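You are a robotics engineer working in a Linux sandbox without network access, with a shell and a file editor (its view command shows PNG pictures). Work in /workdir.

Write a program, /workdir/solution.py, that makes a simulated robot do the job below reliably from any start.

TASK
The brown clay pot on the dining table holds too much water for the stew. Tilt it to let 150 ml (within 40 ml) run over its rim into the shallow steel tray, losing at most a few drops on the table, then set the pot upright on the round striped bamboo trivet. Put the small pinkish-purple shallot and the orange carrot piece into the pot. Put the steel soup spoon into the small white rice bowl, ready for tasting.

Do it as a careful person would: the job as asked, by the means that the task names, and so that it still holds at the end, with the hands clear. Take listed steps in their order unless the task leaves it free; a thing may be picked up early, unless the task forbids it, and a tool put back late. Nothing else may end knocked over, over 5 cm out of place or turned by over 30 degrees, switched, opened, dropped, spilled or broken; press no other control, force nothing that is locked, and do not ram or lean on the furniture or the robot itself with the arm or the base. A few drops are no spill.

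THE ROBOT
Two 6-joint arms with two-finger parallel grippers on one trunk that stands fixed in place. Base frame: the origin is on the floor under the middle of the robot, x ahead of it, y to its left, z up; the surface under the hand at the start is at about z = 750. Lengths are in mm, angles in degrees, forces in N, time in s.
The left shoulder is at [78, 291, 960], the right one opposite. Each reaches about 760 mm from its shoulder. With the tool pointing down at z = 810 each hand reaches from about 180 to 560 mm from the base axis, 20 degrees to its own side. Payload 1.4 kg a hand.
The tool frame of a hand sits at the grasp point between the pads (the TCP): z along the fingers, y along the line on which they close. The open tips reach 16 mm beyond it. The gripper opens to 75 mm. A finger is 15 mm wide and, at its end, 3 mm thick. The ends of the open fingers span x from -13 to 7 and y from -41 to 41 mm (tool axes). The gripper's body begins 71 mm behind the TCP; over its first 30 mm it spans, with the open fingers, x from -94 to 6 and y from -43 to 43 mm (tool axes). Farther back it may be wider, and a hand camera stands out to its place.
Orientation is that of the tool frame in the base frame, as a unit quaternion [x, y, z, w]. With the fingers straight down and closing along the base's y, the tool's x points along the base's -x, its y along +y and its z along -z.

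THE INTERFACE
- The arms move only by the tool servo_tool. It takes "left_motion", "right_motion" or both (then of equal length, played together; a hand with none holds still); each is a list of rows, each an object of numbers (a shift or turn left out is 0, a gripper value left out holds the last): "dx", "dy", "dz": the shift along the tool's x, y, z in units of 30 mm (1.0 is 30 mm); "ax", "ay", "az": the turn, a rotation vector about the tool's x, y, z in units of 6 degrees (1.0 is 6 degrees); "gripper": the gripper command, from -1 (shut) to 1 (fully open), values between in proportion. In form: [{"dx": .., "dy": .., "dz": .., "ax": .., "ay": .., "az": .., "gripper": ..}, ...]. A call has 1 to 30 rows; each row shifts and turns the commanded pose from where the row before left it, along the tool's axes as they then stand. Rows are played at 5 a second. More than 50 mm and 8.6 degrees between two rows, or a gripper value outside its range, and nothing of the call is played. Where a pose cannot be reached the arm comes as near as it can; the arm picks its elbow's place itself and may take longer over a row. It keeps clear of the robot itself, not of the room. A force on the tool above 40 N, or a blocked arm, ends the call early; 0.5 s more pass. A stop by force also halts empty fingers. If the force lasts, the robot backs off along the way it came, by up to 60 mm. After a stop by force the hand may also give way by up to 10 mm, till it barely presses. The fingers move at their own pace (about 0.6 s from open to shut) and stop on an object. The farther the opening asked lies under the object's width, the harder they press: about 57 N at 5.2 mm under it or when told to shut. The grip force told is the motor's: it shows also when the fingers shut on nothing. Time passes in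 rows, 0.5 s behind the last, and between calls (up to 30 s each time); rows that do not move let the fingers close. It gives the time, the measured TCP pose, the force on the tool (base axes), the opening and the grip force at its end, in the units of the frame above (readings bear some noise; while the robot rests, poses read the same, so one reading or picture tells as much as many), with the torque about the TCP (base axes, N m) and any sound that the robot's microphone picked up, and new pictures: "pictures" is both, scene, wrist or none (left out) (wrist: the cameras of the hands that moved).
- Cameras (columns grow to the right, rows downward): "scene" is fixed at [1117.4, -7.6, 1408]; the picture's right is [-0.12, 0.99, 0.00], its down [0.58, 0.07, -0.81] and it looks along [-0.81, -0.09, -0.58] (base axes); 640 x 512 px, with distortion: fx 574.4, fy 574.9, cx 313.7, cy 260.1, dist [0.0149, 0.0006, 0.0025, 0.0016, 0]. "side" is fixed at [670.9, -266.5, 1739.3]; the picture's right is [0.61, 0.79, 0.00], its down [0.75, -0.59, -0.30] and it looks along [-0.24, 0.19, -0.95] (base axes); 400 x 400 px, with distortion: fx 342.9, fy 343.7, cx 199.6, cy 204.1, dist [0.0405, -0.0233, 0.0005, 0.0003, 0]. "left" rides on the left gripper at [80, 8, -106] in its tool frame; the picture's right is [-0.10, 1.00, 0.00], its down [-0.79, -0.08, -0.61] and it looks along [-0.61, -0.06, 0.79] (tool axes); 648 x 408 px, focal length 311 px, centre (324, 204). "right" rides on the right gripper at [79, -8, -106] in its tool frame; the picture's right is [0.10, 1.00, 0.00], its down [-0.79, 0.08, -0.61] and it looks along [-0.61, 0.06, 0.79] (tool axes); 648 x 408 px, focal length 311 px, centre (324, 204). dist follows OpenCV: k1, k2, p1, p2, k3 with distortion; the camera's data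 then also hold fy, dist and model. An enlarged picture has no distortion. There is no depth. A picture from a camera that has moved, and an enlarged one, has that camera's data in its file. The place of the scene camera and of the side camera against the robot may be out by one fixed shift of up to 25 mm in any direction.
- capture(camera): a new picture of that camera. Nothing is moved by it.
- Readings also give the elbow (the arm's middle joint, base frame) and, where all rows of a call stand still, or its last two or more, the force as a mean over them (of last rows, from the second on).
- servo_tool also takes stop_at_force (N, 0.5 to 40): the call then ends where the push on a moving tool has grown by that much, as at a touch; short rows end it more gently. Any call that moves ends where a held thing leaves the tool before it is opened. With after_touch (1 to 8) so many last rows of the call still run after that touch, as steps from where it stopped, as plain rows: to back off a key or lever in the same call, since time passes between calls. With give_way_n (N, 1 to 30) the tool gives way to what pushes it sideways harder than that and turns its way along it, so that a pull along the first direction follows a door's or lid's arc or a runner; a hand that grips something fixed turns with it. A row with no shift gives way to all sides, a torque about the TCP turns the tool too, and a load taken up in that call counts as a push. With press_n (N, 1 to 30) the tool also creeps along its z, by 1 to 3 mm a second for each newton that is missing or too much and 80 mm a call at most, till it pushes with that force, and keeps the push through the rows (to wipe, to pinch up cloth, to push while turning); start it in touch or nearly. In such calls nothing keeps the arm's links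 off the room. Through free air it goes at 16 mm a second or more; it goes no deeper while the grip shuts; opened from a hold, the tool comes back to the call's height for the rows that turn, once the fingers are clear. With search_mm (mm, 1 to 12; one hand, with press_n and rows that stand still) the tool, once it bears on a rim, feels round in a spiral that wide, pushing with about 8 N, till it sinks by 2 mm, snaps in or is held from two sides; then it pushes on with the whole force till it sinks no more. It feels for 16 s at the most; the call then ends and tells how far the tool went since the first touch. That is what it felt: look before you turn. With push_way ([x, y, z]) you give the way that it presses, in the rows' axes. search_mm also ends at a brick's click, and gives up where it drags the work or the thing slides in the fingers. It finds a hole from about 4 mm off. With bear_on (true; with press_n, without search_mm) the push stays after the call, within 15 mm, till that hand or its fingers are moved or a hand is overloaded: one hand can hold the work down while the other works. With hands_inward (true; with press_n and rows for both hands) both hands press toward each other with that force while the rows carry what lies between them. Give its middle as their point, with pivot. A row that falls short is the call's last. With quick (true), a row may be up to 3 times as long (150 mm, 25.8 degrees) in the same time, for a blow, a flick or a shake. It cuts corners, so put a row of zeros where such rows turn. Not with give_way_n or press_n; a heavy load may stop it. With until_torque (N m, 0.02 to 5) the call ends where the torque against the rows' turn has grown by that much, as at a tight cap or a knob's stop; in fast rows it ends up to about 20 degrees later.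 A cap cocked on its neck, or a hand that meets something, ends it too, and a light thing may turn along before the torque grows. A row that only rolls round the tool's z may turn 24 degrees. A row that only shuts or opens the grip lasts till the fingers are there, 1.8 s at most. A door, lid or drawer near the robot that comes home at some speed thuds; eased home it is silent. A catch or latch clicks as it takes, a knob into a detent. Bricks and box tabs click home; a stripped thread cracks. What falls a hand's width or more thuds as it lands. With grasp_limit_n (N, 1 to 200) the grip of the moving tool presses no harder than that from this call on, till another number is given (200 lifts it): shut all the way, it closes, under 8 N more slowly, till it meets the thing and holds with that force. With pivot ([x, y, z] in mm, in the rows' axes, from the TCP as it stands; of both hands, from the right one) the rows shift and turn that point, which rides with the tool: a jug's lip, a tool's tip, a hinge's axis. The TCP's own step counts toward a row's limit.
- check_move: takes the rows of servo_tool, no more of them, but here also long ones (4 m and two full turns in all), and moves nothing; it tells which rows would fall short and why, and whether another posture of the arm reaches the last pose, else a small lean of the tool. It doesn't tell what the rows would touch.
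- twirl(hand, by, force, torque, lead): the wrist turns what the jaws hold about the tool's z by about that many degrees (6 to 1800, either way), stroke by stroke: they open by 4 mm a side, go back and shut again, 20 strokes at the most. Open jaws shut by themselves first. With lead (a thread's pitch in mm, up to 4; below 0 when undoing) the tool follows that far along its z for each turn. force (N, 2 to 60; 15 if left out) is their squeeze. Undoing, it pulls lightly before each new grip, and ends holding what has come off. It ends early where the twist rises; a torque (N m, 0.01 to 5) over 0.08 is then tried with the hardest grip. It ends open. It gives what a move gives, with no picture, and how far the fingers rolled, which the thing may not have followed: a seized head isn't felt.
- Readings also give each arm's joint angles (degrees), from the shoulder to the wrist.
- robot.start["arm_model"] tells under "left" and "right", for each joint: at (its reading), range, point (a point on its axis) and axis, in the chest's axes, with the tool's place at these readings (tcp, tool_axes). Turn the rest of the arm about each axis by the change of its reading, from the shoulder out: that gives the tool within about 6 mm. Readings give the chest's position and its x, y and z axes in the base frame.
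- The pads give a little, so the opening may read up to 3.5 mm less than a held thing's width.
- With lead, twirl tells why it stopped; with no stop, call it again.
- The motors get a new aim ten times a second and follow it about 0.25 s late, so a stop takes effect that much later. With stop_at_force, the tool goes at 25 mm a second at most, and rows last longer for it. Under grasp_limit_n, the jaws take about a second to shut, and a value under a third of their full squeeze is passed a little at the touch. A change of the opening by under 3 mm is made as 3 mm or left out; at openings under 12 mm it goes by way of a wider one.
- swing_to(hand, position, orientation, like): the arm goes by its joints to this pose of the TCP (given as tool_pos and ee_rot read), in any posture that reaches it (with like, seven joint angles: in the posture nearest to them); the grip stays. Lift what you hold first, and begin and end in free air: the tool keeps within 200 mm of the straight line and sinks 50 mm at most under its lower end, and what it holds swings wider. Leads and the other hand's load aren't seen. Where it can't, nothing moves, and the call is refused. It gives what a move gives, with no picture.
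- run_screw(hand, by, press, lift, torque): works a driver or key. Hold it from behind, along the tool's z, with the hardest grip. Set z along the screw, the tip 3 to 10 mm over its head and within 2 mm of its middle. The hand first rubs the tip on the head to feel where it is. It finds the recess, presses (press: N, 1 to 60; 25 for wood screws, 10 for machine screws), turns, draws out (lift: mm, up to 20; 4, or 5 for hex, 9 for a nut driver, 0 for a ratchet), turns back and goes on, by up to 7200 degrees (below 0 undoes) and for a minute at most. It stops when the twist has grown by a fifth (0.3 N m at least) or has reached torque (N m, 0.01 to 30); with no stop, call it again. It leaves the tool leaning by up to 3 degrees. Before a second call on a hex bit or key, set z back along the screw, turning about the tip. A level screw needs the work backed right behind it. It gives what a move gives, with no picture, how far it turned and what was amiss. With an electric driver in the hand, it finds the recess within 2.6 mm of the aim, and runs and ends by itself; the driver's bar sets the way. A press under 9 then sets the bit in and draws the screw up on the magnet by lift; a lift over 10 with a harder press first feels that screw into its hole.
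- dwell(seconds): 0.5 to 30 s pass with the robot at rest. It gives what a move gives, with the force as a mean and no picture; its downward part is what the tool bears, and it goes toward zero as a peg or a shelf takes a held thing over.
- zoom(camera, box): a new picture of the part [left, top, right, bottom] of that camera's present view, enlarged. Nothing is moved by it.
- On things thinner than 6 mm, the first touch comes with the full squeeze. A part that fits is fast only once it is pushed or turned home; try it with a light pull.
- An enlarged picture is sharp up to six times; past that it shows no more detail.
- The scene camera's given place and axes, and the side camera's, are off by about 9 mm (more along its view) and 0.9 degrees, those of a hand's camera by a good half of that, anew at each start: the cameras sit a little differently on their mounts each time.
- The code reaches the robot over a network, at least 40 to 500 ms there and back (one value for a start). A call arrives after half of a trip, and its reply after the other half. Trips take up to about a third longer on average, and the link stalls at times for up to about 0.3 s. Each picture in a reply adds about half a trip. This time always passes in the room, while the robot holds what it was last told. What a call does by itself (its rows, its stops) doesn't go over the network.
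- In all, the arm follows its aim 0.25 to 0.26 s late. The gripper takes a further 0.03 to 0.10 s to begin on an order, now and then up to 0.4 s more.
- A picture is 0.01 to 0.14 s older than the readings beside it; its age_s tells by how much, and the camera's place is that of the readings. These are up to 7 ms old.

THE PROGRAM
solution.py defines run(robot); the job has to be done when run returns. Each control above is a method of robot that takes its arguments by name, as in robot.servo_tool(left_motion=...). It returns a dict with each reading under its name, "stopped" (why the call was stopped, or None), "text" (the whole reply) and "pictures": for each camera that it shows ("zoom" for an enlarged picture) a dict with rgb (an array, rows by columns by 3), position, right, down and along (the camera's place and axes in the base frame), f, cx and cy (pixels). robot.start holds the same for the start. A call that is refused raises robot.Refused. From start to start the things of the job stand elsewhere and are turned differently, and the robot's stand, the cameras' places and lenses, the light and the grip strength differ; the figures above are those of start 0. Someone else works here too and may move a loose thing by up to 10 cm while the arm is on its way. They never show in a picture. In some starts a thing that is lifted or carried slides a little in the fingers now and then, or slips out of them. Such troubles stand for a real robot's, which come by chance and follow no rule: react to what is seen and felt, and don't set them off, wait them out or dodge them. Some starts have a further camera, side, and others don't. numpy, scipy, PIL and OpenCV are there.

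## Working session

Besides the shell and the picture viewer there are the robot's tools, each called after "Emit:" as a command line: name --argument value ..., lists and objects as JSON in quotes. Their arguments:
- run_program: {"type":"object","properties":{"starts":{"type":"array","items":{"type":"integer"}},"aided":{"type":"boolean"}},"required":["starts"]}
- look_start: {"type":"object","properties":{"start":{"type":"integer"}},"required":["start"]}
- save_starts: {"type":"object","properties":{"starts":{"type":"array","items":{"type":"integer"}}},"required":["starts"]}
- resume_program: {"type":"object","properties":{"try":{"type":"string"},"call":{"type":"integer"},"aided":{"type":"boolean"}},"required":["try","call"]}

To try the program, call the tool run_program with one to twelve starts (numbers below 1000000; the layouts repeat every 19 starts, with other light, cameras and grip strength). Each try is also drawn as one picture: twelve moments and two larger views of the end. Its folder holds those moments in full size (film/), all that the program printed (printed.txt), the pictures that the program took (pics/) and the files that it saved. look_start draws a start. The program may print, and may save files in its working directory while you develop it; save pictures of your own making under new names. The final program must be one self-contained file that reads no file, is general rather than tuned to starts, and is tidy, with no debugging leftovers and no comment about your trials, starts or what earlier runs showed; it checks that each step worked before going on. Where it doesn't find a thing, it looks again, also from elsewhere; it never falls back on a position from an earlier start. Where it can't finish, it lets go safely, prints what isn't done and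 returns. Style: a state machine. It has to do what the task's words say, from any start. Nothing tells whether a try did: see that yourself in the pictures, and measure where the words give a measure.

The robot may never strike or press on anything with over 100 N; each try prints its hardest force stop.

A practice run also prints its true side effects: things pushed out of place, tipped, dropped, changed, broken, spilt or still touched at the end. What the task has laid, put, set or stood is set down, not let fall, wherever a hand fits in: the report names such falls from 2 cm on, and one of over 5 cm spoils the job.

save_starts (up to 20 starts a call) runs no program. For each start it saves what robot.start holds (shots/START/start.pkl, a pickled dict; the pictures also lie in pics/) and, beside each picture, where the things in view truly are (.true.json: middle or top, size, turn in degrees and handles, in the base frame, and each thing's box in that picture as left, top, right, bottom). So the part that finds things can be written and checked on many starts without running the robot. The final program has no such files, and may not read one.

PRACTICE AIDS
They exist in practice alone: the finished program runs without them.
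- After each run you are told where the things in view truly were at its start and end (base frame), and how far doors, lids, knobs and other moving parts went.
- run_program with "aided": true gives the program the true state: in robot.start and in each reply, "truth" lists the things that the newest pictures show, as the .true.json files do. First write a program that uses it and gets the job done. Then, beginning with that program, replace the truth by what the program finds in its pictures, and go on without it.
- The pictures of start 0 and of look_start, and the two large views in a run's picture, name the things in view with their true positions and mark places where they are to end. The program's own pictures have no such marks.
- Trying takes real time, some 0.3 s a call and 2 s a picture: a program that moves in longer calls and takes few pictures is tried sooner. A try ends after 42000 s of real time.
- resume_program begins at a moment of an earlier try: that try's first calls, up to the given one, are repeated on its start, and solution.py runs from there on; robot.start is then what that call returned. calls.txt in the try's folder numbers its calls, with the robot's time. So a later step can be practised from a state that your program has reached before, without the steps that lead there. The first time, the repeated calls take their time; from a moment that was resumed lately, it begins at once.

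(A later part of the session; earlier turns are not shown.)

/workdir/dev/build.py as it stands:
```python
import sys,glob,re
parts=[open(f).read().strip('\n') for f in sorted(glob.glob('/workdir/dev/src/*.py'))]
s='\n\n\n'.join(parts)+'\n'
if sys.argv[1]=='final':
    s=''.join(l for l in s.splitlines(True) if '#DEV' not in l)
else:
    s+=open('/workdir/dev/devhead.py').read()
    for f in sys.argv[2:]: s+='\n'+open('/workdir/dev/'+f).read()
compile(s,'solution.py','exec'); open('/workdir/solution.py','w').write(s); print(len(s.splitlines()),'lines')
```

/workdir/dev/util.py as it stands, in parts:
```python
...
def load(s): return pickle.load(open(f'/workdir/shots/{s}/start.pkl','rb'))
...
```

Emit:
run_program --starts '[581,600,522,523,533,530,527,513,515,516,517,518]'

```text
start 581: the program ran to its end; ended at 209 s after 115 calls; force stops 0; side effects: none; picture: runs/024_start581/film.png
truly, at the start (base frame, mm): clay pot middle [562.0, -10.0, 780.0], turned -83.0 degrees; steel tray middle [495.0, -311.0, 759.0], turned -21.0 degrees; bamboo trivet middle [375.0, 226.0, 754.0], turned -1.0 degrees; shallot middle [566.0, 220.0, 778.0], turned 79.0 degrees; carrot piece middle [570.0, 179.0, 775.0], turned 90.0 degrees; soup spoon middle [361.0, 41.0, 754.0], turned -6.0 degrees; rice bowl middle [570.0, 190.0, 782.0], turned 90.0 degrees; yellow mango middle [370.0, 400.0, 778.0], turned 160.0 degrees
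truly, at the end (base frame, mm): clay pot middle [376.0, 232.0, 788.0], turned -50.0 degrees; steel tray middle [495.0, -311.0, 759.0], turned -21.0 degrees; bamboo trivet middle [375.0, 226.0, 754.0], turned -1.0 degrees; shallot middle [400.0, 231.0, 777.0], turned 0.0 degrees; carrot piece middle [358.0, 235.0, 775.0], turned 110.0 degrees; soup spoon middle [569.0, 222.0, 797.0], turned -108.0 degrees; rice bowl middle [558.0, 194.0, 782.0], turned 86.0 degrees; yellow mango middle [370.0, 400.0, 778.0], turned 160.0 degrees; yellow mango middle [360.0, 680.0, 778.0], turned 100.0 degrees; knotted fruit bag middle [493.0, 670.0, 790.0], turned 89.0 degrees; dinner plate middle [530.0, 470.0, 760.0], turned 90.0 degrees
About 147 ml have been poured.
The job is done.

start 600: the program ran to its end; ended at 177 s after 115 calls; force stops 0; side effects: none; picture: runs/024_start600/film.png
truly, at the start (base frame, mm): clay pot middle [562.0, -10.0, 780.0], turned -83.0 degrees; steel tray middle [495.0, -311.0, 759.0], turned -21.0 degrees; bamboo trivet middle [375.0, 226.0, 754.0], turned -1.0 degrees; shallot middle [566.0, 220.0, 778.0], turned 79.0 degrees; carrot piece middle [570.0, 179.0, 775.0], turned 90.0 degrees; soup spoon middle [361.0, 41.0, 754.0], turned -6.0 degrees; rice bowl middle [570.0, 190.0, 782.0], turned 90.0 degrees; yellow mango middle [370.0, 400.0, 778.0], turned 160.0 degrees
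truly, at the end (base frame, mm): clay pot middle [377.0, 227.0, 788.0], turned -49.0 degrees; steel tray middle [495.0, -311.0, 759.0], turned -21.0 degrees; bamboo trivet middle [375.0, 226.0, 754.0], turned -1.0 degrees; shallot middle [405.0, 225.0, 777.0], turned 7.0 degrees; carrot piece middle [353.0, 233.0, 775.0], turned 97.0 degrees; soup spoon middle [568.0, 220.0, 795.0], turned -108.0 degrees; rice bowl middle [560.0, 195.0, 782.0], turned 90.0 degrees; yellow mango middle [370.0, 400.0, 778.0], turned 160.0 degrees; yellow mango middle [360.0, 680.0, 778.0], turned 100.0 degrees; knotted fruit bag middle [493.0, 670.0, 790.0], turned 89.0 degrees; dinner plate middle [530.0, 470.0, 760.0], turned 90.0 degrees
About 154 ml have been poured.
The job is done.

start 522: the program ran to its end; ended at 151 s after 116 calls; force stops 0; side effects: none; picture: runs/024_start522/film.png
truly, at the start (base frame, mm): clay pot middle [470.0, 40.0, 780.0], turned 90.0 degrees; steel tray middle [442.0, -235.0, 759.0], turned -21.0 degrees; bamboo trivet middle [300.0, 273.0, 754.0], turned 106.0 degrees; shallot middle [516.0, 270.0, 778.0], turned 79.0 degrees; carrot piece middle [520.0, 229.0, 775.0], turned 90.0 degrees; soup spoon middle [298.0, 53.0, 754.0], turned 56.0 degrees; rice bowl middle [520.0, 240.0, 782.0], turned 90.0 degrees; yellow mango middle [320.0, 450.0, 778.0], turned 160.0 degrees
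truly, at the end (base frame, mm): clay pot middle [300.0, 270.0, 788.0], turned 55.0 degrees; steel tray middle [442.0, -235.0, 759.0], turned -21.0 degrees; bamboo trivet middle [300.0, 273.0, 754.0], turned 106.0 degrees; shallot middle [327.0, 270.0, 777.0], turned 12.0 degrees; carrot piece middle [276.0, 269.0, 775.0], turned 79.0 degrees; soup spoon middle [541.0, 228.0, 795.0], turned 150.0 degrees; rice bowl middle [518.0, 240.0, 782.0], turned 86.0 degrees; yellow mango middle [320.0, 450.0, 778.0], turned 160.0 degrees; yellow mango middle [310.0, 730.0, 778.0], turned 100.0 degrees; dinner plate middle [480.0, 520.0, 760.0], turned 90.0 degrees; knotted fruit bag middle [443.0, 720.0, 790.0], turned 89.0 degrees
About 154 ml have been poured.
The job is done.

start 523: the program ran to its end; ended at 175 s after 140 calls; force stops 0; side effects: none; picture: runs/024_start523/film.png
truly, at the start (base frame, mm): clay pot middle [496.0, 10.0, 780.0], turned 4.0 degrees; steel tray middle [381.0, -204.0, 759.0], turned 10.0 degrees; bamboo trivet middle [301.0, 235.0, 754.0], turned -175.0 degrees; shallot middle [516.0, 270.0, 778.0], turned 79.0 degrees; carrot piece middle [520.0, 229.0, 775.0], turned 90.0 degrees; soup spoon middle [290.0, 46.0, 754.0], turned 41.0 degrees; rice bowl middle [520.0, 240.0, 782.0], turned 90.0 degrees; yellow mango middle [320.0, 450.0, 778.0], turned 160.0 degrees
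truly, at the end (base frame, mm): clay pot middle [308.0, 239.0, 788.0], turned 28.0 degrees; steel tray middle [381.0, -204.0, 759.0], turned 10.0 degrees; bamboo trivet middle [301.0, 235.0, 754.0], turned -175.0 degrees; shallot middle [337.0, 243.0, 777.0], turned 18.0 degrees; carrot piece middle [287.0, 238.0, 775.0], turned 18.0 degrees; soup spoon middle [540.0, 223.0, 795.0], turned 129.0 degrees; rice bowl middle [521.0, 242.0, 782.0], turned 95.0 degrees; yellow mango middle [320.0, 450.0, 778.0], turned 160.0 degrees; yellow mango middle [310.0, 730.0, 778.0], turned 100.0 degrees; dinner plate middle [480.0, 520.0, 760.0], turned 90.0 degrees; knotted fruit bag middle [443.0, 720.0, 790.0], turned 89.0 degrees
Trouble: the right arm was stopped: stopped in row 12 (right hand): the held thing left the tool; the commanded pose is now the measured one.
Trouble: the pot has slipped out of the fingers.
About 148 ml have been poured.
Trouble: the left arm was stopped: stopped in row 6 (left hand): the held thing left the tool; the commanded pose is now the measured one.
Trouble: the carrot piece has slipped out of the fingers.
The job is done.

start 533: the program ran to its end; ended at 262 s after 163 calls; force stops 0; side effects: none; picture: runs/024_start533/film.png
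truly, at the start (base frame, mm): clay pot middle [505.0, 77.0, 780.0], turned -2.0 degrees; steel tray middle [562.0, -172.0, 759.0], turned 24.0 degrees; bamboo trivet middle [302.0, 298.0, 754.0], turned 112.0 degrees; shallot middle [516.0, 320.0, 778.0], turned 79.0 degrees; carrot piece middle [520.0, 279.0, 775.0], turned 90.0 degrees; soup spoon middle [302.0, 60.0, 754.0], turned -37.0 degrees; rice bowl middle [520.0, 290.0, 782.0], turned 90.0 degrees; yellow mango middle [320.0, 500.0, 778.0], turned 160.0 degrees; dinner plate middle [480.0, 570.0, 760.0], turned 90.0 degrees
truly, at the end (base frame, mm): clay pot middle [311.0, 297.0, 788.0], turned -49.0 degrees; steel tray middle [562.0, -172.0, 759.0], turned 24.0 degrees; bamboo trivet middle [302.0, 298.0, 754.0], turned 112.0 degrees; shallot middle [328.0, 303.0, 776.0], turned -4.0 degrees; carrot piece middle [285.0, 286.0, 775.0], turned 30.0 degrees; soup spoon middle [523.0, 320.0, 796.0], turned -109.0 degrees; rice bowl middle [514.0, 291.0, 782.0], turned 78.0 degrees; yellow mango middle [320.0, 500.0, 778.0], turned 160.0 degrees; dinner plate middle [480.0, 570.0, 760.0], turned 90.0 degrees; yellow mango middle [310.0, 780.0, 778.0], turned 100.0 degrees; knotted fruit bag middle [443.0, 770.0, 790.0], turned 89.0 degrees
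Trouble: the left arm was stopped: stopped in row 1 (left hand): the held thing left the tool; the commanded pose is now the measured one.
Trouble: the pot has slipped out of the fingers.
About 163 ml have been poured.
Trouble: the fingers have missed the spoon.
The job is done.

start 530: the program ran to its end; ended at 170 s after 115 calls; force stops 0; side effects: none; picture: runs/024_start530/film.png
truly, at the start (base frame, mm): clay pot middle [477.0, -13.0, 780.0], turned -100.0 degrees; steel tray middle [442.0, -298.0, 759.0], turned -138.0 degrees; bamboo trivet middle [317.0, 218.0, 754.0], turned -172.0 degrees; shallot middle [516.0, 220.0, 778.0], turned 79.0 degrees; carrot piece middle [520.0, 179.0, 775.0], turned 90.0 degrees; soup spoon middle [301.0, 27.0, 754.0], turned -154.0 degrees; rice bowl middle [520.0, 190.0, 782.0], turned 90.0 degrees; yellow mango middle [320.0, 400.0, 778.0], turned 160.0 degrees; dinner plate middle [480.0, 470.0, 760.0], turned 90.0 degrees
truly, at the end (base frame, mm): clay pot middle [315.0, 220.0, 788.0], turned -40.0 degrees; steel tray middle [442.0, -298.0, 759.0], turned -138.0 degrees; bamboo trivet middle [317.0, 218.0, 754.0], turned -172.0 degrees; shallot middle [331.0, 219.0, 776.0], turned -6.0 degrees; carrot piece middle [292.0, 224.0, 775.0], turned -2.0 degrees; soup spoon middle [539.0, 212.0, 796.0], turned -141.0 degrees; rice bowl middle [517.0, 192.0, 782.0], turned 86.0 degrees; yellow mango middle [320.0, 400.0, 778.0], turned 160.0 degrees; yellow mango middle [310.0, 680.0, 778.0], turned 100.0 degrees; knotted fruit bag middle [443.0, 670.0, 790.0], turned 89.0 degrees; dinner plate middle [480.0, 470.0, 760.0], turned 90.0 degrees; baby food flask middle [557.0,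 790.0, 882.0], turned 90.0 degrees
About 157 ml have been poured.
The job is done.

start 527: the program ran to its end; ended at 153 s after 116 calls; force stops 0; side effects: none; picture: runs/024_start527/film.png
truly, at the start (base frame, mm): clay pot middle [393.0, 47.0, 780.0], turned -172.0 degrees; steel tray middle [378.0, -233.0, 759.0], turned 12.0 degrees; bamboo trivet middle [266.0, 247.0, 754.0], turned 91.0 degrees; shallot middle [466.0, 270.0, 778.0], turned 79.0 degrees; carrot piece middle [470.0, 229.0, 775.0], turned 90.0 degrees; soup spoon middle [240.0, -20.0, 754.0], turned 90.0 degrees; rice bowl middle [470.0, 240.0, 782.0], turned 90.0 degrees; yellow mango middle [270.0, 450.0, 778.0], turned 160.0 degrees; dinner plate middle [430.0, 520.0, 760.0], turned 90.0 degrees; white basket middle [640.0, 380.0, 778.0], turned 90.0 degrees; chayote middle [670.0, 400.0, 784.0], turned 50.0 degrees
truly, at the end (base frame, mm): clay pot middle [264.0, 256.0, 788.0], turned -124.0 degrees; steel tray middle [378.0, -233.0, 759.0], turned 12.0 degrees; bamboo trivet middle [266.0, 247.0, 754.0], turned 91.0 degrees; shallot middle [290.0, 258.0, 777.0], turned 22.0 degrees; carrot piece middle [243.0, 256.0, 775.0], turned 0.0 degrees; soup spoon middle [495.0, 251.0, 797.0], turned -161.0 degrees; rice bowl middle [467.0, 240.0, 782.0], turned 84.0 degrees; yellow mango middle [270.0, 450.0, 778.0], turned 160.0 degrees; dinner plate middle [430.0, 520.0, 760.0], turned 90.0 degrees; yellow mango middle [260.0, 730.0, 778.0], turned 100.0 degrees; knotted fruit bag middle [393.0, 720.0, 790.0], turned 89.0 degrees
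About 148 ml have been poured.
The job is done.

start 513: the program ran to its end; ended at 162 s after 117 calls; force stops 0; side effects: none; picture: runs/024_start513/film.png
truly, at the start (base frame, mm): clay pot middle [539.0, -16.0, 780.0], turned 78.0 degrees; steel tray middle [429.0, -312.0, 759.0], turned -64.0 degrees; bamboo trivet middle [340.0, 140.0, 754.0], turned 1.0 degrees; shallot middle [566.0, 220.0, 778.0], turned 79.0 degrees; carrot piece middle [570.0, 179.0, 775.0], turned 90.0 degrees; soup spoon middle [368.0, -60.0, 754.0], turned -45.0 degrees; rice bowl middle [570.0, 190.0, 782.0], turned 90.0 degrees; yellow mango middle [370.0, 400.0, 778.0], turned 160.0 degrees
truly, at the end (base frame, mm): clay pot middle [345.0, 145.0, 788.0], turned 71.0 degrees; steel tray middle [429.0, -312.0, 759.0], turned -64.0 degrees; bamboo trivet middle [340.0, 140.0, 754.0], turned 1.0 degrees; shallot middle [368.0, 156.0, 777.0], turned 18.0 degrees; carrot piece middle [324.0, 135.0, 775.0], turned 30.0 degrees; soup spoon middle [573.0, 164.0, 795.0], turned 100.0 degrees; rice bowl middle [567.0, 190.0, 782.0], turned 84.0 degrees; yellow mango middle [370.0, 400.0, 778.0], turned 160.0 degrees; yellow mango middle [360.0, 680.0, 778.0], turned 100.0 degrees; knotted fruit bag middle [493.0, 670.0, 790.0], turned 89.0 degrees; dinner plate middle [530.0, 470.0, 760.0], turned 90.0 degrees
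About 140 ml have been poured.
The job is done.

start 515: the program ran to its end; ended at 174 s after 140 calls; force stops 0; side effects: none; picture: runs/024_start515/film.png
truly, at the start (base frame, mm): clay pot middle [520.0, 40.0, 780.0], turned 90.0 degrees; steel tray middle [463.0, -247.0, 759.0], turned 63.0 degrees; bamboo trivet middle [373.0, 265.0, 754.0], turned 161.0 degrees; shallot middle [566.0, 270.0, 778.0], turned 79.0 degrees; carrot piece middle [570.0, 229.0, 775.0], turned 90.0 degrees; soup spoon middle [375.0, 78.0, 754.0], turned 134.0 degrees; rice bowl middle [570.0, 240.0, 782.0], turned 90.0 degrees; yellow mango middle [370.0, 450.0, 778.0], turned 160.0 degrees; dinner plate middle [530.0, 520.0, 760.0], turned 90.0 degrees
truly, at the end (base frame, mm): clay pot middle [374.0, 260.0, 788.0], turned 170.0 degrees; steel tray middle [463.0, -247.0, 759.0], turned 63.0 degrees; bamboo trivet middle [373.0, 265.0, 754.0], turned 161.0 degrees; shallot middle [411.0, 271.0, 776.0], turned -18.0 degrees; carrot piece middle [350.0, 261.0, 775.0], turned 110.0 degrees; soup spoon middle [585.0, 245.0, 794.0], turned -171.0 degrees; rice bowl middle [562.0, 241.0, 782.0], turned 85.0 degrees; yellow mango middle [370.0, 450.0, 778.0], turned 160.0 degrees; dinner plate middle [530.0, 520.0, 760.0], turned 90.0 degrees
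About 155 ml have been poured.
The job is done.

start 516: the program ran to its end; ended at 183 s after 138 calls; force stops 0; side effects: none; picture: runs/024_start516/film.png
truly, at the start (base frame, mm): clay pot middle [529.0, 37.0, 780.0], turned 92.0 degrees; steel tray middle [473.0, -237.0, 759.0], turned 21.0 degrees; bamboo trivet middle [332.0, 292.0, 754.0], turned -86.0 degrees; shallot middle [566.0, 270.0, 778.0], turned 79.0 degrees; carrot piece middle [570.0, 229.0, 775.0], turned 90.0 degrees; soup spoon middle [394.0, 11.0, 754.0], turned 106.0 degrees; rice bowl middle [570.0, 240.0, 782.0], turned 90.0 degrees; yellow mango middle [370.0, 450.0, 778.0], turned 160.0 degrees; dinner plate middle [530.0, 520.0, 760.0], turned 90.0 degrees
truly, at the end (base frame, mm): clay pot middle [323.0, 282.0, 788.0], turned -39.0 degrees; steel tray middle [473.0, -237.0, 759.0], turned 20.0 degrees; bamboo trivet middle [332.0, 292.0, 754.0], turned -86.0 degrees; shallot middle [347.0, 283.0, 777.0], turned -2.0 degrees; carrot piece middle [295.0, 281.0, 775.0], turned 11.0 degrees; soup spoon middle [586.0, 227.0, 795.0], turned 150.0 degrees; rice bowl middle [565.0, 239.0, 782.0], turned 79.0 degrees; yellow mango middle [370.0, 450.0, 778.0], turned 160.0 degrees; yellow mango middle [360.0, 730.0, 778.0], turned 100.0 degrees; dinner plate middle [530.0, 520.0, 760.0], turned 90.0 degrees; knotted fruit bag middle [493.0, 720.0, 790.0], turned 89.0 degrees
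About 135 ml have been poured.
The job is done.

start 517: the program ran to its end; ended at 143 s after 123 calls; force stops 0; side effects: none; picture: runs/024_start517/film.png
truly, at the start (base frame, mm): clay pot middle [539.0, -12.0, 780.0], turned 12.0 degrees; steel tray middle [476.0, -265.0, 759.0], turned 16.0 degrees; bamboo trivet middle [282.0, 208.0, 754.0], turned 85.0 degrees; shallot middle [516.0, 270.0, 778.0], turned 79.0 degrees; carrot piece middle [520.0, 229.0, 775.0], turned 90.0 degrees; soup spoon middle [304.0, -38.0, 754.0], turned -122.0 degrees; rice bowl middle [520.0, 240.0, 782.0], turned 90.0 degrees; yellow mango middle [320.0, 450.0, 778.0], turned 160.0 degrees; dinner plate middle [480.0, 520.0, 760.0], turned 90.0 degrees
truly, at the end (base frame, mm): clay pot middle [278.0, 205.0, 788.0], turned 60.0 degrees; steel tray middle [476.0, -265.0, 759.0], turned 16.0 degrees; bamboo trivet middle [282.0, 208.0, 754.0], turned 85.0 degrees; shallot middle [305.0, 211.0, 777.0], turned 20.0 degrees; carrot piece middle [257.0, 197.0, 775.0], turned 18.0 degrees; soup spoon middle [528.0, 267.0, 796.0], turned -110.0 degrees; rice bowl middle [516.0, 241.0, 782.0], turned 84.0 degrees; yellow mango middle [320.0, 450.0, 778.0], turned 160.0 degrees; dinner plate middle [480.0, 520.0, 760.0], turned 90.0 degrees
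About 154 ml have been poured.
The job is done.

start 518: the program ran to its end; ended at 258 s after 152 calls; force stops 0; side effects: none; picture: runs/024_start518/film.png
truly, at the start (base frame, mm): clay pot middle [444.0, -9.0, 780.0], turned -158.0 degrees; steel tray middle [422.0, -286.0, 759.0], turned 86.0 degrees; bamboo trivet middle [267.0, 223.0, 754.0], turned -9.0 degrees; shallot middle [466.0, 220.0, 778.0], turned 79.0 degrees; carrot piece middle [470.0, 179.0, 775.0], turned 90.0 degrees; soup spoon middle [232.0, -125.0, 754.0], turned -39.0 degrees; rice bowl middle [470.0, 190.0, 782.0], turned 90.0 degrees; yellow mango middle [270.0, 400.0, 778.0], turned 160.0 degrees; dinner plate middle [430.0, 470.0, 760.0], turned 90.0 degrees
truly, at the end (base frame, mm): clay pot middle [272.0, 225.0, 788.0], turned -123.0 degrees; steel tray middle [422.0, -286.0, 759.0], turned 86.0 degrees; bamboo trivet middle [267.0, 223.0, 754.0], turned -9.0 degrees; shallot middle [296.0, 225.0, 777.0], turned 33.0 degrees; carrot piece middle [248.0, 225.0, 775.0], turned 62.0 degrees; soup spoon middle [474.0, 167.0, 795.0], turned 99.0 degrees; rice bowl middle [468.0, 190.0, 782.0], turned 86.0 degrees; yellow mango middle [270.0, 400.0, 778.0], turned 160.0 degrees; yellow mango middle [260.0, 680.0, 778.0], turned 100.0 degrees; knotted fruit bag middle [393.0, 670.0, 790.0], turned 89.0 degrees; dinner plate middle [430.0, 470.0, 760.0], turned 90.0 degrees
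About 150 ml have been poured.
The job is done.
```

```bash
cd /workdir/dev; grep -H "gap [7-9][0-9] " ../runs/024_*/log.txt | sed 's/short.*miss/miss/' | cut -c18-130; echo plumb outliers; grep -H " plumb [0-9]" ../runs/024_*/log.txt | awk '{d=$4-$5; if (d>2.5||d<-2.5) print}' | cut -c18-90; for s in 515 516 518 533; do echo "== $s"; grep STATE ../runs/024_start$s/log.txt | awk '{printf "%s ",$4}'; echo; done; grep -H "off centre" ../runs/024_*/log.txt | awk '{printf "%s ",$NF}'
```

```text
516/log.txt:27.7 #27 moved right 12 miss [ 2.4  2.8 14.3] q [ 36.  51.  71.  39.  66. -53.] gap 75 1
516/log.txt:30.4 #30 moved right 7 miss [ 5.4  3.9 12. ] q [ 36.  48.  74.  39.  66. -53.] gap 71 1
533/log.txt:34.5 #26 moved right 12 miss [ 4.   3.9 12.6] q [ 47.  56.  62.  52. 127.  79.] gap 72 1
581/log.txt:38.1 #25 moved right 12 miss [-1.8 -1.1 12.9] q [ 32.  51.  69.  38.  69. -63.] gap 73 1
581/log.txt:41.8 #28 moved right 7 miss [-0.6 -0.2 12. ] q [ 33.  50.  69.  39.  70. -62.] gap 73 1
600/log.txt:30.6 #25 moved right 12 miss [ 1.1 -1.6 14.5] q [ 33.  51.  70.  38.  69. -63.] gap 75 1
600/log.txt:33.4 #28 moved right 7 miss [-1.4 -0.9 11.7] q [ 33.  49.  71.  38.  70. -63.] gap 76 1
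plumb outliers
517/log.txt:22.1 #32 plumb 6.22 2.12 6.01
== 515
survey take_pot lift_pot level_pot carry_to_tray pour check_pour stand_pot pass_pot take_pot lift_pot level_pot stand_pot check_pot spot_food pick_food drop_food check_food spot_food pick_food drop_food check_food take_spoon lay_spoon check_spoon review 
== 516
survey take_pot lift_pot level_pot carry_to_tray pour check_pour stand_pot pass_pot take_pot lift_pot level_pot stand_pot check_pot spot_food pick_food drop_food check_food spot_food pick_food drop_food check_food take_spoon lay_spoon check_spoon review 
== 518
survey take_pot lift_pot level_pot carry_to_tray pour check_pour stand_pot check_pot spot_food pick_food drop_food check_food spot_food pick_food drop_food check_food take_spoon lay_spoon pass_spoon take_spoon lay_spoon check_spoon review 
== 533
survey take_pot lift_pot level_pot carry_to_tray pour check_pour stand_pot pass_pot take_pot lift_pot level_pot recover recover take_pot lift_pot level_pot stand_pot check_pot spot_food pick_food drop_food check_food spot_food pick_food drop_food check_food take_spoon recover take_spoon lay_spoon check_spoon review 
2.64 2.27 4.21 1.67 1.95 2.90 3.86 1.94 4.07 2.00 5.18 3.91 
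```

View /workdir/runs/024_start533/film.png

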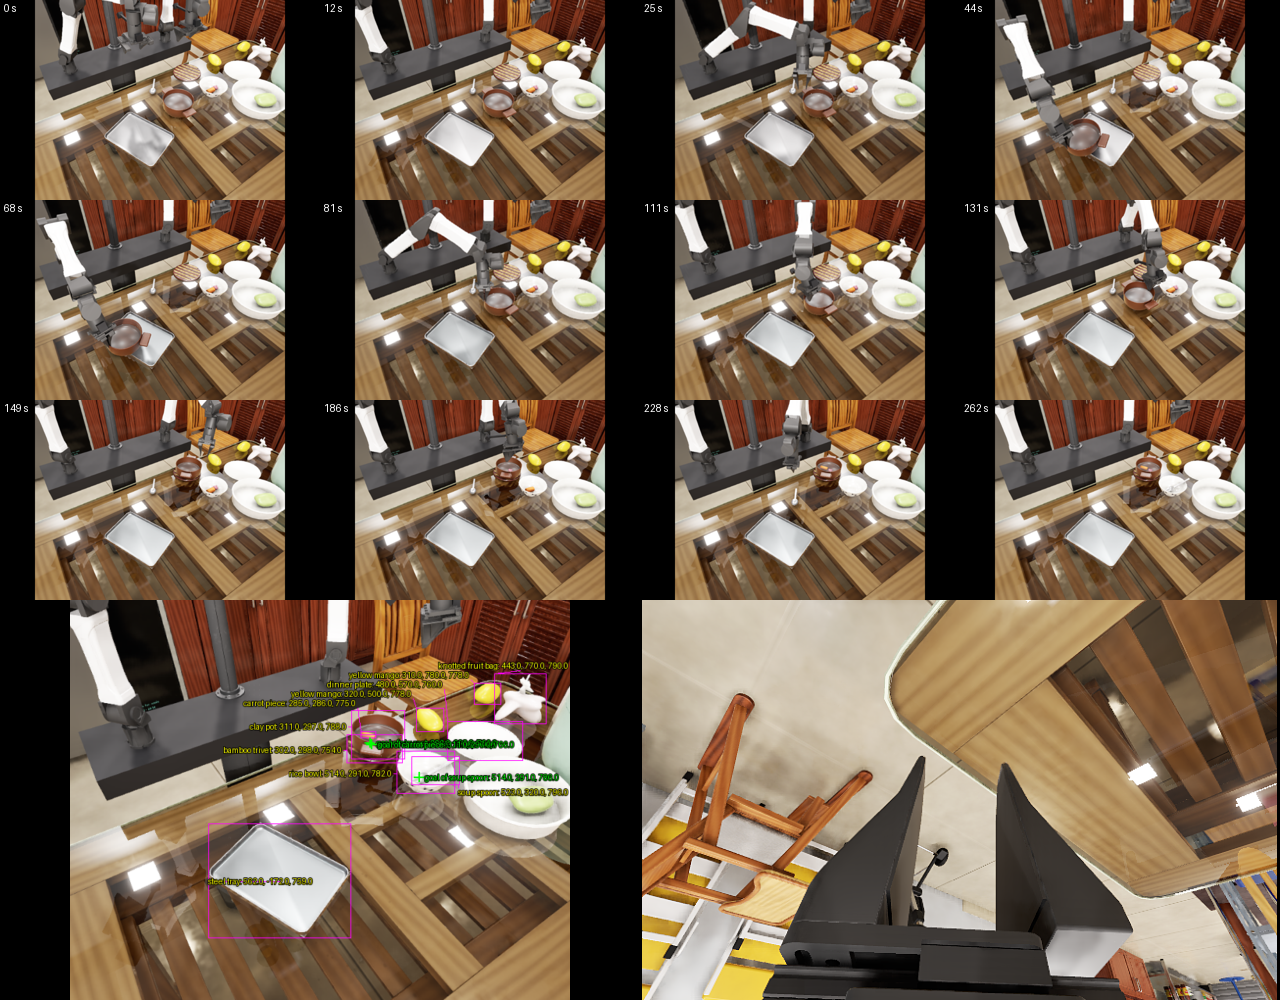

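```bash
cd /workdir/dev; for d in ../runs/02[024]_*; do n=$(ls $d/p*side.pkl 2>/dev/null | wc -l); [ $n -ne 2 ] && echo "$(basename $d) $n: $(grep 'zoomed side' $d/log.txt | awk '{printf "%s%s(%s) ",$2,$5,$NF}')"; done; python3 - <<'EOF'
from util import *
import os
print([s for s in sorted(map(int,os.listdir('/workdir/shots'))) if 'side' not in load(s)['pictures']])
EOF
```

```text
020_start494 4: #6pot(0.98) #35tray(1.00) 
020_start497 4: #6pot(1.00) #76trivet(1.20) 
020_start500 4: #6pot(1.00) 
020_start501 6: #6pot(1.00) #36pot(0.94) #67trivet(1.15) 
020_start502 6: #6pot(0.94) 
020_start524 6: #6pot(0.95) #56spoon(1.00) #80trivet(1.06) 
022_start503 8: #6pot(0.96) 
022_start506 6: #6pot(0.97) #106spoon(1.00) 
022_start509 8: #6pot(0.99) #34tray(1.00) 
022_start514 6: #6pot(0.95) #61pot(0.79) #77trivet(1.17) 
024_start515 4: #6pot(1.00) #20spoon(0.95) 
024_start517 8: #6pot(1.00) #17rice(0.87) #54rice(0.87) #70rice(0.87) 
024_start518 8: #6pot(0.90) 
024_start522 4: #6pot(1.00) #32tray(0.99) 
024_start523 6: #6pot(0.94) #43tray(0.60) #44tray(0.46) #45tray(0.44) 
024_start527 3: #6pot(0.95) 
024_start533 8: #6pot(0.94) #13trivet(1.17) #51trivet(1.16) #91trivet(1.20) 
[]
```

```bash
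cd /workdir/dev; cat > x_noside.py <<'EOF'
def setup(job,robot):
    job.cameras=job.cameras[:1]
EOF
python3 build.py dev x_noside.py
```

```text
2166 lines
```

Emit:
run_program --starts '[533,517,494,497,501,515,509,514]' --aided true

```text
start 533: the program ran to its end; ended at 326 s after 178 calls; force stops 0; side effects: none; picture: runs/025_start533/film.png
truly, at the start (base frame, mm): clay pot middle [505.0, 77.0, 780.0], turned -2.0 degrees; steel tray middle [562.0, -172.0, 759.0], turned 24.0 degrees; bamboo trivet middle [302.0, 298.0, 754.0], turned 112.0 degrees; shallot middle [516.0, 320.0, 778.0], turned 79.0 degrees; carrot piece middle [520.0, 279.0, 775.0], turned 90.0 degrees; soup spoon middle [302.0, 60.0, 754.0], turned -37.0 degrees; rice bowl middle [520.0, 290.0, 782.0], turned 90.0 degrees; yellow mango middle [320.0, 500.0, 778.0], turned 160.0 degrees; dinner plate middle [480.0, 570.0, 760.0], turned 90.0 degrees
truly, at the end (base frame, mm): clay pot middle [308.0, 315.0, 788.0], turned 64.0 degrees; steel tray middle [562.0, -172.0, 759.0], turned 24.0 degrees; bamboo trivet middle [302.0, 298.0, 754.0], turned 112.0 degrees; shallot middle [331.0, 319.0, 777.0], turned 54.0 degrees; carrot piece middle [287.0, 311.0, 775.0], turned 19.0 degrees; soup spoon middle [526.0, 316.0, 796.0], turned -110.0 degrees; rice bowl middle [517.0, 289.0, 782.0], turned 83.0 degrees; yellow mango middle [320.0, 500.0, 778.0], turned 160.0 degrees; dinner plate middle [480.0, 570.0, 760.0], turned 90.0 degrees; yellow mango middle [310.0, 780.0, 778.0], turned 100.0 degrees; knotted fruit bag middle [443.0, 770.0, 790.0], turned 89.0 degrees
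About 160 ml have been poured.
Trouble: the left arm was stopped: stopped in row 11 (left hand): the held thing left the tool; the commanded pose is now the measured one.
Trouble: the spoon has slipped out of the fingers.
Trouble: the left arm was stopped: stopped in row 6 (left hand): the held thing left the tool; the commanded pose is now the measured one.
Trouble: the spoon has slipped out of the fingers.
The job is done.

start 517: the program ran to its end; ended at 234 s after 149 calls; force stops 0; side effects: none; picture: runs/025_start517/film.png
truly, at the start (base frame, mm): clay pot middle [539.0, -12.0, 780.0], turned 12.0 degrees; steel tray middle [476.0, -265.0, 759.0], turned 16.0 degrees; bamboo trivet middle [282.0, 208.0, 754.0], turned 85.0 degrees; shallot middle [516.0, 270.0, 778.0], turned 79.0 degrees; carrot piece middle [520.0, 229.0, 775.0], turned 90.0 degrees; soup spoon middle [304.0, -38.0, 754.0], turned -122.0 degrees; rice bowl middle [520.0, 240.0, 782.0], turned 90.0 degrees; yellow mango middle [320.0, 450.0, 778.0], turned 160.0 degrees; dinner plate middle [480.0, 520.0, 760.0], turned 90.0 degrees
truly, at the end (base frame, mm): clay pot middle [273.0, 204.0, 788.0], turned 61.0 degrees; steel tray middle [476.0, -265.0, 759.0], turned 16.0 degrees; bamboo trivet middle [282.0, 208.0, 754.0], turned 85.0 degrees; shallot middle [298.0, 210.0, 777.0], turned 14.0 degrees; carrot piece middle [253.0, 199.0, 775.0], turned 19.0 degrees; soup spoon middle [529.0, 271.0, 797.0], turned -109.0 degrees; rice bowl middle [518.0, 241.0, 782.0], turned 86.0 degrees; yellow mango middle [320.0, 450.0, 778.0], turned 160.0 degrees; dinner plate middle [480.0, 520.0, 760.0], turned 90.0 degrees
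About 155 ml have been poured.
The job is done.

start 494: the program ran to its end; ended at 157 s after 116 calls; force stops 0; side effects: none; picture: runs/025_start494/film.png
truly, at the start (base frame, mm): clay pot middle [539.0, -16.0, 780.0], turned 78.0 degrees; steel tray middle [429.0, -312.0, 759.0], turned -64.0 degrees; bamboo trivet middle [340.0, 140.0, 754.0], turned 1.0 degrees; shallot middle [566.0, 220.0, 778.0], turned 79.0 degrees; carrot piece middle [570.0, 179.0, 775.0], turned 90.0 degrees; soup spoon middle [368.0, -60.0, 754.0], turned -45.0 degrees; rice bowl middle [570.0, 190.0, 782.0], turned 90.0 degrees; yellow mango middle [370.0, 400.0, 778.0], turned 160.0 degrees
truly, at the end (base frame, mm): clay pot middle [347.0, 148.0, 788.0], turned 70.0 degrees; steel tray middle [429.0, -312.0, 759.0], turned -64.0 degrees; bamboo trivet middle [340.0, 140.0, 754.0], turned 1.0 degrees; shallot middle [360.0, 158.0, 776.0], turned 19.0 degrees; carrot piece middle [327.0, 132.0, 775.0], turned 40.0 degrees; soup spoon middle [569.0, 163.0, 796.0], turned 100.0 degrees; rice bowl middle [564.0, 190.0, 782.0], turned 79.0 degrees; yellow mango middle [370.0, 400.0, 778.0], turned 160.0 degrees; yellow mango middle [360.0, 680.0, 778.0], turned 100.0 degrees; knotted fruit bag middle [493.0, 670.0, 790.0], turned 89.0 degrees; dinner plate middle [530.0, 470.0, 760.0], turned 90.0 degrees
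About 150 ml have been poured.
The job is done.

start 497: the program ran to its end; ended at 203 s after 134 calls; force stops 0; side effects: none; picture: runs/025_start497/film.png
truly, at the start (base frame, mm): clay pot middle [529.0, 37.0, 780.0], turned 92.0 degrees; steel tray middle [473.0, -237.0, 759.0], turned 21.0 degrees; bamboo trivet middle [332.0, 292.0, 754.0], turned -86.0 degrees; shallot middle [566.0, 270.0, 778.0], turned 79.0 degrees; carrot piece middle [570.0, 229.0, 775.0], turned 90.0 degrees; soup spoon middle [394.0, 11.0, 754.0], turned 106.0 degrees; rice bowl middle [570.0, 240.0, 782.0], turned 90.0 degrees; yellow mango middle [370.0, 450.0, 778.0], turned 160.0 degrees; dinner plate middle [530.0, 520.0, 760.0], turned 90.0 degrees
truly, at the end (base frame, mm): clay pot middle [337.0, 283.0, 788.0], turned -167.0 degrees; steel tray middle [473.0, -237.0, 759.0], turned 21.0 degrees; bamboo trivet middle [332.0, 292.0, 754.0], turned -86.0 degrees; shallot middle [357.0, 289.0, 776.0], turned -11.0 degrees; carrot piece middle [311.0, 277.0, 775.0], turned -171.0 degrees; soup spoon middle [590.0, 230.0, 796.0], turned 161.0 degrees; rice bowl middle [564.0, 239.0, 782.0], turned 96.0 degrees; yellow mango middle [370.0, 450.0, 778.0], turned 160.0 degrees; yellow mango middle [360.0, 730.0, 778.0], turned 100.0 degrees; dinner plate middle [530.0, 520.0, 760.0], turned 90.0 degrees; knotted fruit bag middle [493.0, 720.0, 790.0], turned 89.0 degrees
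About 148 ml have been poured.
The job is done.

start 501: the program ran to its end; ended at 207 s after 115 calls; force stops 0; side effects: none; picture: runs/025_start501/film.png
truly, at the start (base frame, mm): clay pot middle [550.0, -11.0, 780.0], turned -15.0 degrees; steel tray middle [591.0, -260.0, 759.0], turned -90.0 degrees; bamboo trivet middle [393.0, 204.0, 754.0], turned 175.0 degrees; shallot middle [566.0, 220.0, 778.0], turned 79.0 degrees; carrot piece middle [570.0, 179.0, 775.0], turned 90.0 degrees; soup spoon middle [385.0, -187.0, 754.0], turned -145.0 degrees; rice bowl middle [570.0, 190.0, 782.0], turned 90.0 degrees; yellow mango middle [370.0, 400.0, 778.0], turned 160.0 degrees
truly, at the end (base frame, mm): clay pot middle [387.0, 208.0, 788.0], turned 33.0 degrees; steel tray middle [591.0, -260.0, 759.0], turned -90.0 degrees; bamboo trivet middle [393.0, 204.0, 754.0], turned 175.0 degrees; shallot middle [405.0, 213.0, 776.0], turned 6.0 degrees; carrot piece middle [364.0, 203.0, 775.0], turned 19.0 degrees; soup spoon middle [578.0, 214.0, 795.0], turned -120.0 degrees; rice bowl middle [564.0, 194.0, 782.0], turned 83.0 degrees; yellow mango middle [370.0, 400.0, 778.0], turned 160.0 degrees; yellow mango middle [360.0, 680.0, 778.0], turned 100.0 degrees; knotted fruit bag middle [493.0, 670.0, 790.0], turned 89.0 degrees; dinner plate middle [530.0, 470.0, 760.0], turned 90.0 degrees
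About 153 ml have been poured.
The job is done.

start 515: the program ran to its end; ended at 176 s after 136 calls; force stops 0; side effects: none; picture: runs/025_start515/film.png
truly, at the start (base frame, mm): clay pot middle [520.0, 40.0, 780.0], turned 90.0 degrees; steel tray middle [463.0, -247.0, 759.0], turned 63.0 degrees; bamboo trivet middle [373.0, 265.0, 754.0], turned 161.0 degrees; shallot middle [566.0, 270.0, 778.0], turned 79.0 degrees; carrot piece middle [570.0, 229.0, 775.0], turned 90.0 degrees; soup spoon middle [375.0, 78.0, 754.0], turned 134.0 degrees; rice bowl middle [570.0, 240.0, 782.0], turned 90.0 degrees; yellow mango middle [370.0, 450.0, 778.0], turned 160.0 degrees; dinner plate middle [530.0, 520.0, 760.0], turned 90.0 degrees
truly, at the end (base frame, mm): clay pot middle [375.0, 260.0, 788.0], turned -160.0 degrees; steel tray middle [463.0, -247.0, 759.0], turned 63.0 degrees; bamboo trivet middle [373.0, 265.0, 754.0], turned 161.0 degrees; shallot middle [395.0, 266.0, 776.0], turned -13.0 degrees; carrot piece middle [350.0, 255.0, 775.0], turned 19.0 degrees; soup spoon middle [591.0, 251.0, 796.0], turned -160.0 degrees; rice bowl middle [566.0, 240.0, 782.0], turned 81.0 degrees; yellow mango middle [370.0, 450.0, 778.0], turned 160.0 degrees; dinner plate middle [530.0, 520.0, 760.0], turned 90.0 degrees
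About 152 ml have been poured.
The job is done.

start 509: the program ran to its end; ended at 246 s after 151 calls; force stops 0; side effects: none; picture: runs/025_start509/film.png
truly, at the start (base frame, mm): clay pot middle [531.0, -24.0, 780.0], turned -98.0 degrees; steel tray middle [454.0, -347.0, 759.0], turned -29.0 degrees; bamboo trivet middle [237.0, 135.0, 754.0], turned -170.0 degrees; shallot middle [466.0, 220.0, 778.0], turned 79.0 degrees; carrot piece middle [470.0, 179.0, 775.0], turned 90.0 degrees; soup spoon middle [249.0, -55.0, 754.0], turned -32.0 degrees; rice bowl middle [470.0, 190.0, 782.0], turned 90.0 degrees; yellow mango middle [270.0, 400.0, 778.0], turned 160.0 degrees; dinner plate middle [430.0, 470.0, 760.0], turned 90.0 degrees
truly, at the end (base frame, mm): clay pot middle [250.0, 140.0, 788.0], turned -64.0 degrees; steel tray middle [454.0, -347.0, 759.0], turned -29.0 degrees; bamboo trivet middle [237.0, 135.0, 754.0], turned -170.0 degrees; shallot middle [268.0, 151.0, 776.0], turned 29.0 degrees; carrot piece middle [229.0, 125.0, 775.0], turned 28.0 degrees; soup spoon middle [479.0, 222.0, 797.0], turned -110.0 degrees; rice bowl middle [466.0, 190.0, 782.0], turned 83.0 degrees; yellow mango middle [270.0, 400.0, 778.0], turned 160.0 degrees; yellow mango middle [260.0, 680.0, 778.0], turned 100.0 degrees; knotted fruit bag middle [393.0, 670.0, 790.0], turned 89.0 degrees; dinner plate middle [430.0, 470.0, 760.0], turned 90.0 degrees
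About 143 ml have been poured.
Trouble: the left arm was stopped: stopped in row 6 (left hand): the held thing left the tool; the commanded pose is now the measured one.
Trouble: the carrot piece has slipped out of the fingers.
The job is done.

start 514: the program ran to its end; ended at 239 s after 148 calls; force stops 0; side effects: none; picture: runs/025_start514/film.png
truly, at the start (base frame, mm): clay pot middle [505.0, 77.0, 780.0], turned -2.0 degrees; steel tray middle [562.0, -172.0, 759.0], turned 24.0 degrees; bamboo trivet middle [302.0, 298.0, 754.0], turned 112.0 degrees; shallot middle [516.0, 320.0, 778.0], turned 79.0 degrees; carrot piece middle [520.0, 279.0, 775.0], turned 90.0 degrees; soup spoon middle [302.0, 60.0, 754.0], turned -37.0 degrees; rice bowl middle [520.0, 290.0, 782.0], turned 90.0 degrees; yellow mango middle [320.0, 500.0, 778.0], turned 160.0 degrees; dinner plate middle [480.0, 570.0, 760.0], turned 90.0 degrees
truly, at the end (base frame, mm): clay pot middle [308.0, 297.0, 788.0], turned -49.0 degrees; steel tray middle [562.0, -172.0, 759.0], turned 24.0 degrees; bamboo trivet middle [302.0, 298.0, 754.0], turned 112.0 degrees; shallot middle [324.0, 302.0, 777.0], turned 113.0 degrees; carrot piece middle [282.0, 298.0, 775.0], turned 170.0 degrees; soup spoon middle [526.0, 318.0, 796.0], turned -110.0 degrees; rice bowl middle [517.0, 290.0, 782.0], turned 96.0 degrees; yellow mango middle [320.0, 500.0, 778.0], turned 160.0 degrees; dinner plate middle [480.0, 570.0, 760.0], turned 90.0 degrees; yellow mango middle [310.0, 780.0, 778.0], turned 100.0 degrees; knotted fruit bag middle [443.0, 770.0, 790.0], turned 89.0 degrees
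About 142 ml have been poured.
Trouble: the left arm was stopped: stopped in row 6 (left hand): the held thing left the tool; the commanded pose is now the measured one.
Trouble: the carrot piece has slipped out of the fingers.
The job is done.
```

```bash
cd /workdir/dev; diff -r src src_024 && echo same; python3 build.py final; cd ..; grep -n -i -e "note(" -e DEV -e pickle -e "open(" -e truth -e trial -e "start [0-9]" -e "earlier" solution.py | head; awk 'length>120{print NR": long"}' solution.py; python3 -c "import solution; print(solution.run)"; head -20 solution.py; md5sum solution.py; ls runs | grep -E "start6(0[1-9]|[12][0-9])$"
```

```text
same
2101 lines
<function run at 0x7f7c0eb8b4c0>
"""Pours 150 ml from the clay pot into the tray, stands the pot on the trivet, puts the shallot
and the carrot piece into the pot, and lays the spoon into the rice bowl.

Things are found by fitting their outlines to the pictures: roughly from the room's cameras, then
closely from the hand's. The pot is pinched by its rim; the tilt for the pour follows from the
waterline, by which the pour is checked as well. The state machine is the class Job.
"""

import contextlib
import itertools
from collections import Counter
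from dataclasses import dataclass
from typing import Callable

import cv2
import numpy as np
from scipy import ndimage, optimize
from scipy.spatial.transform import Rotation

# ----------------------------------------------------------------------------
4ca5a7e32edd07695f7cba925370dda7  solution.py
```

```bash
cd /workdir && md5sum solution.py && wc -l solution.py && ls runs | tail -5 && python3 -c "import solution; print('ok')"
```

```text
4ca5a7e32edd07695f7cba925370dda7  solution.py
2101 solution.py
025_start509
025_start514
025_start515
025_start517
025_start533
ok
```

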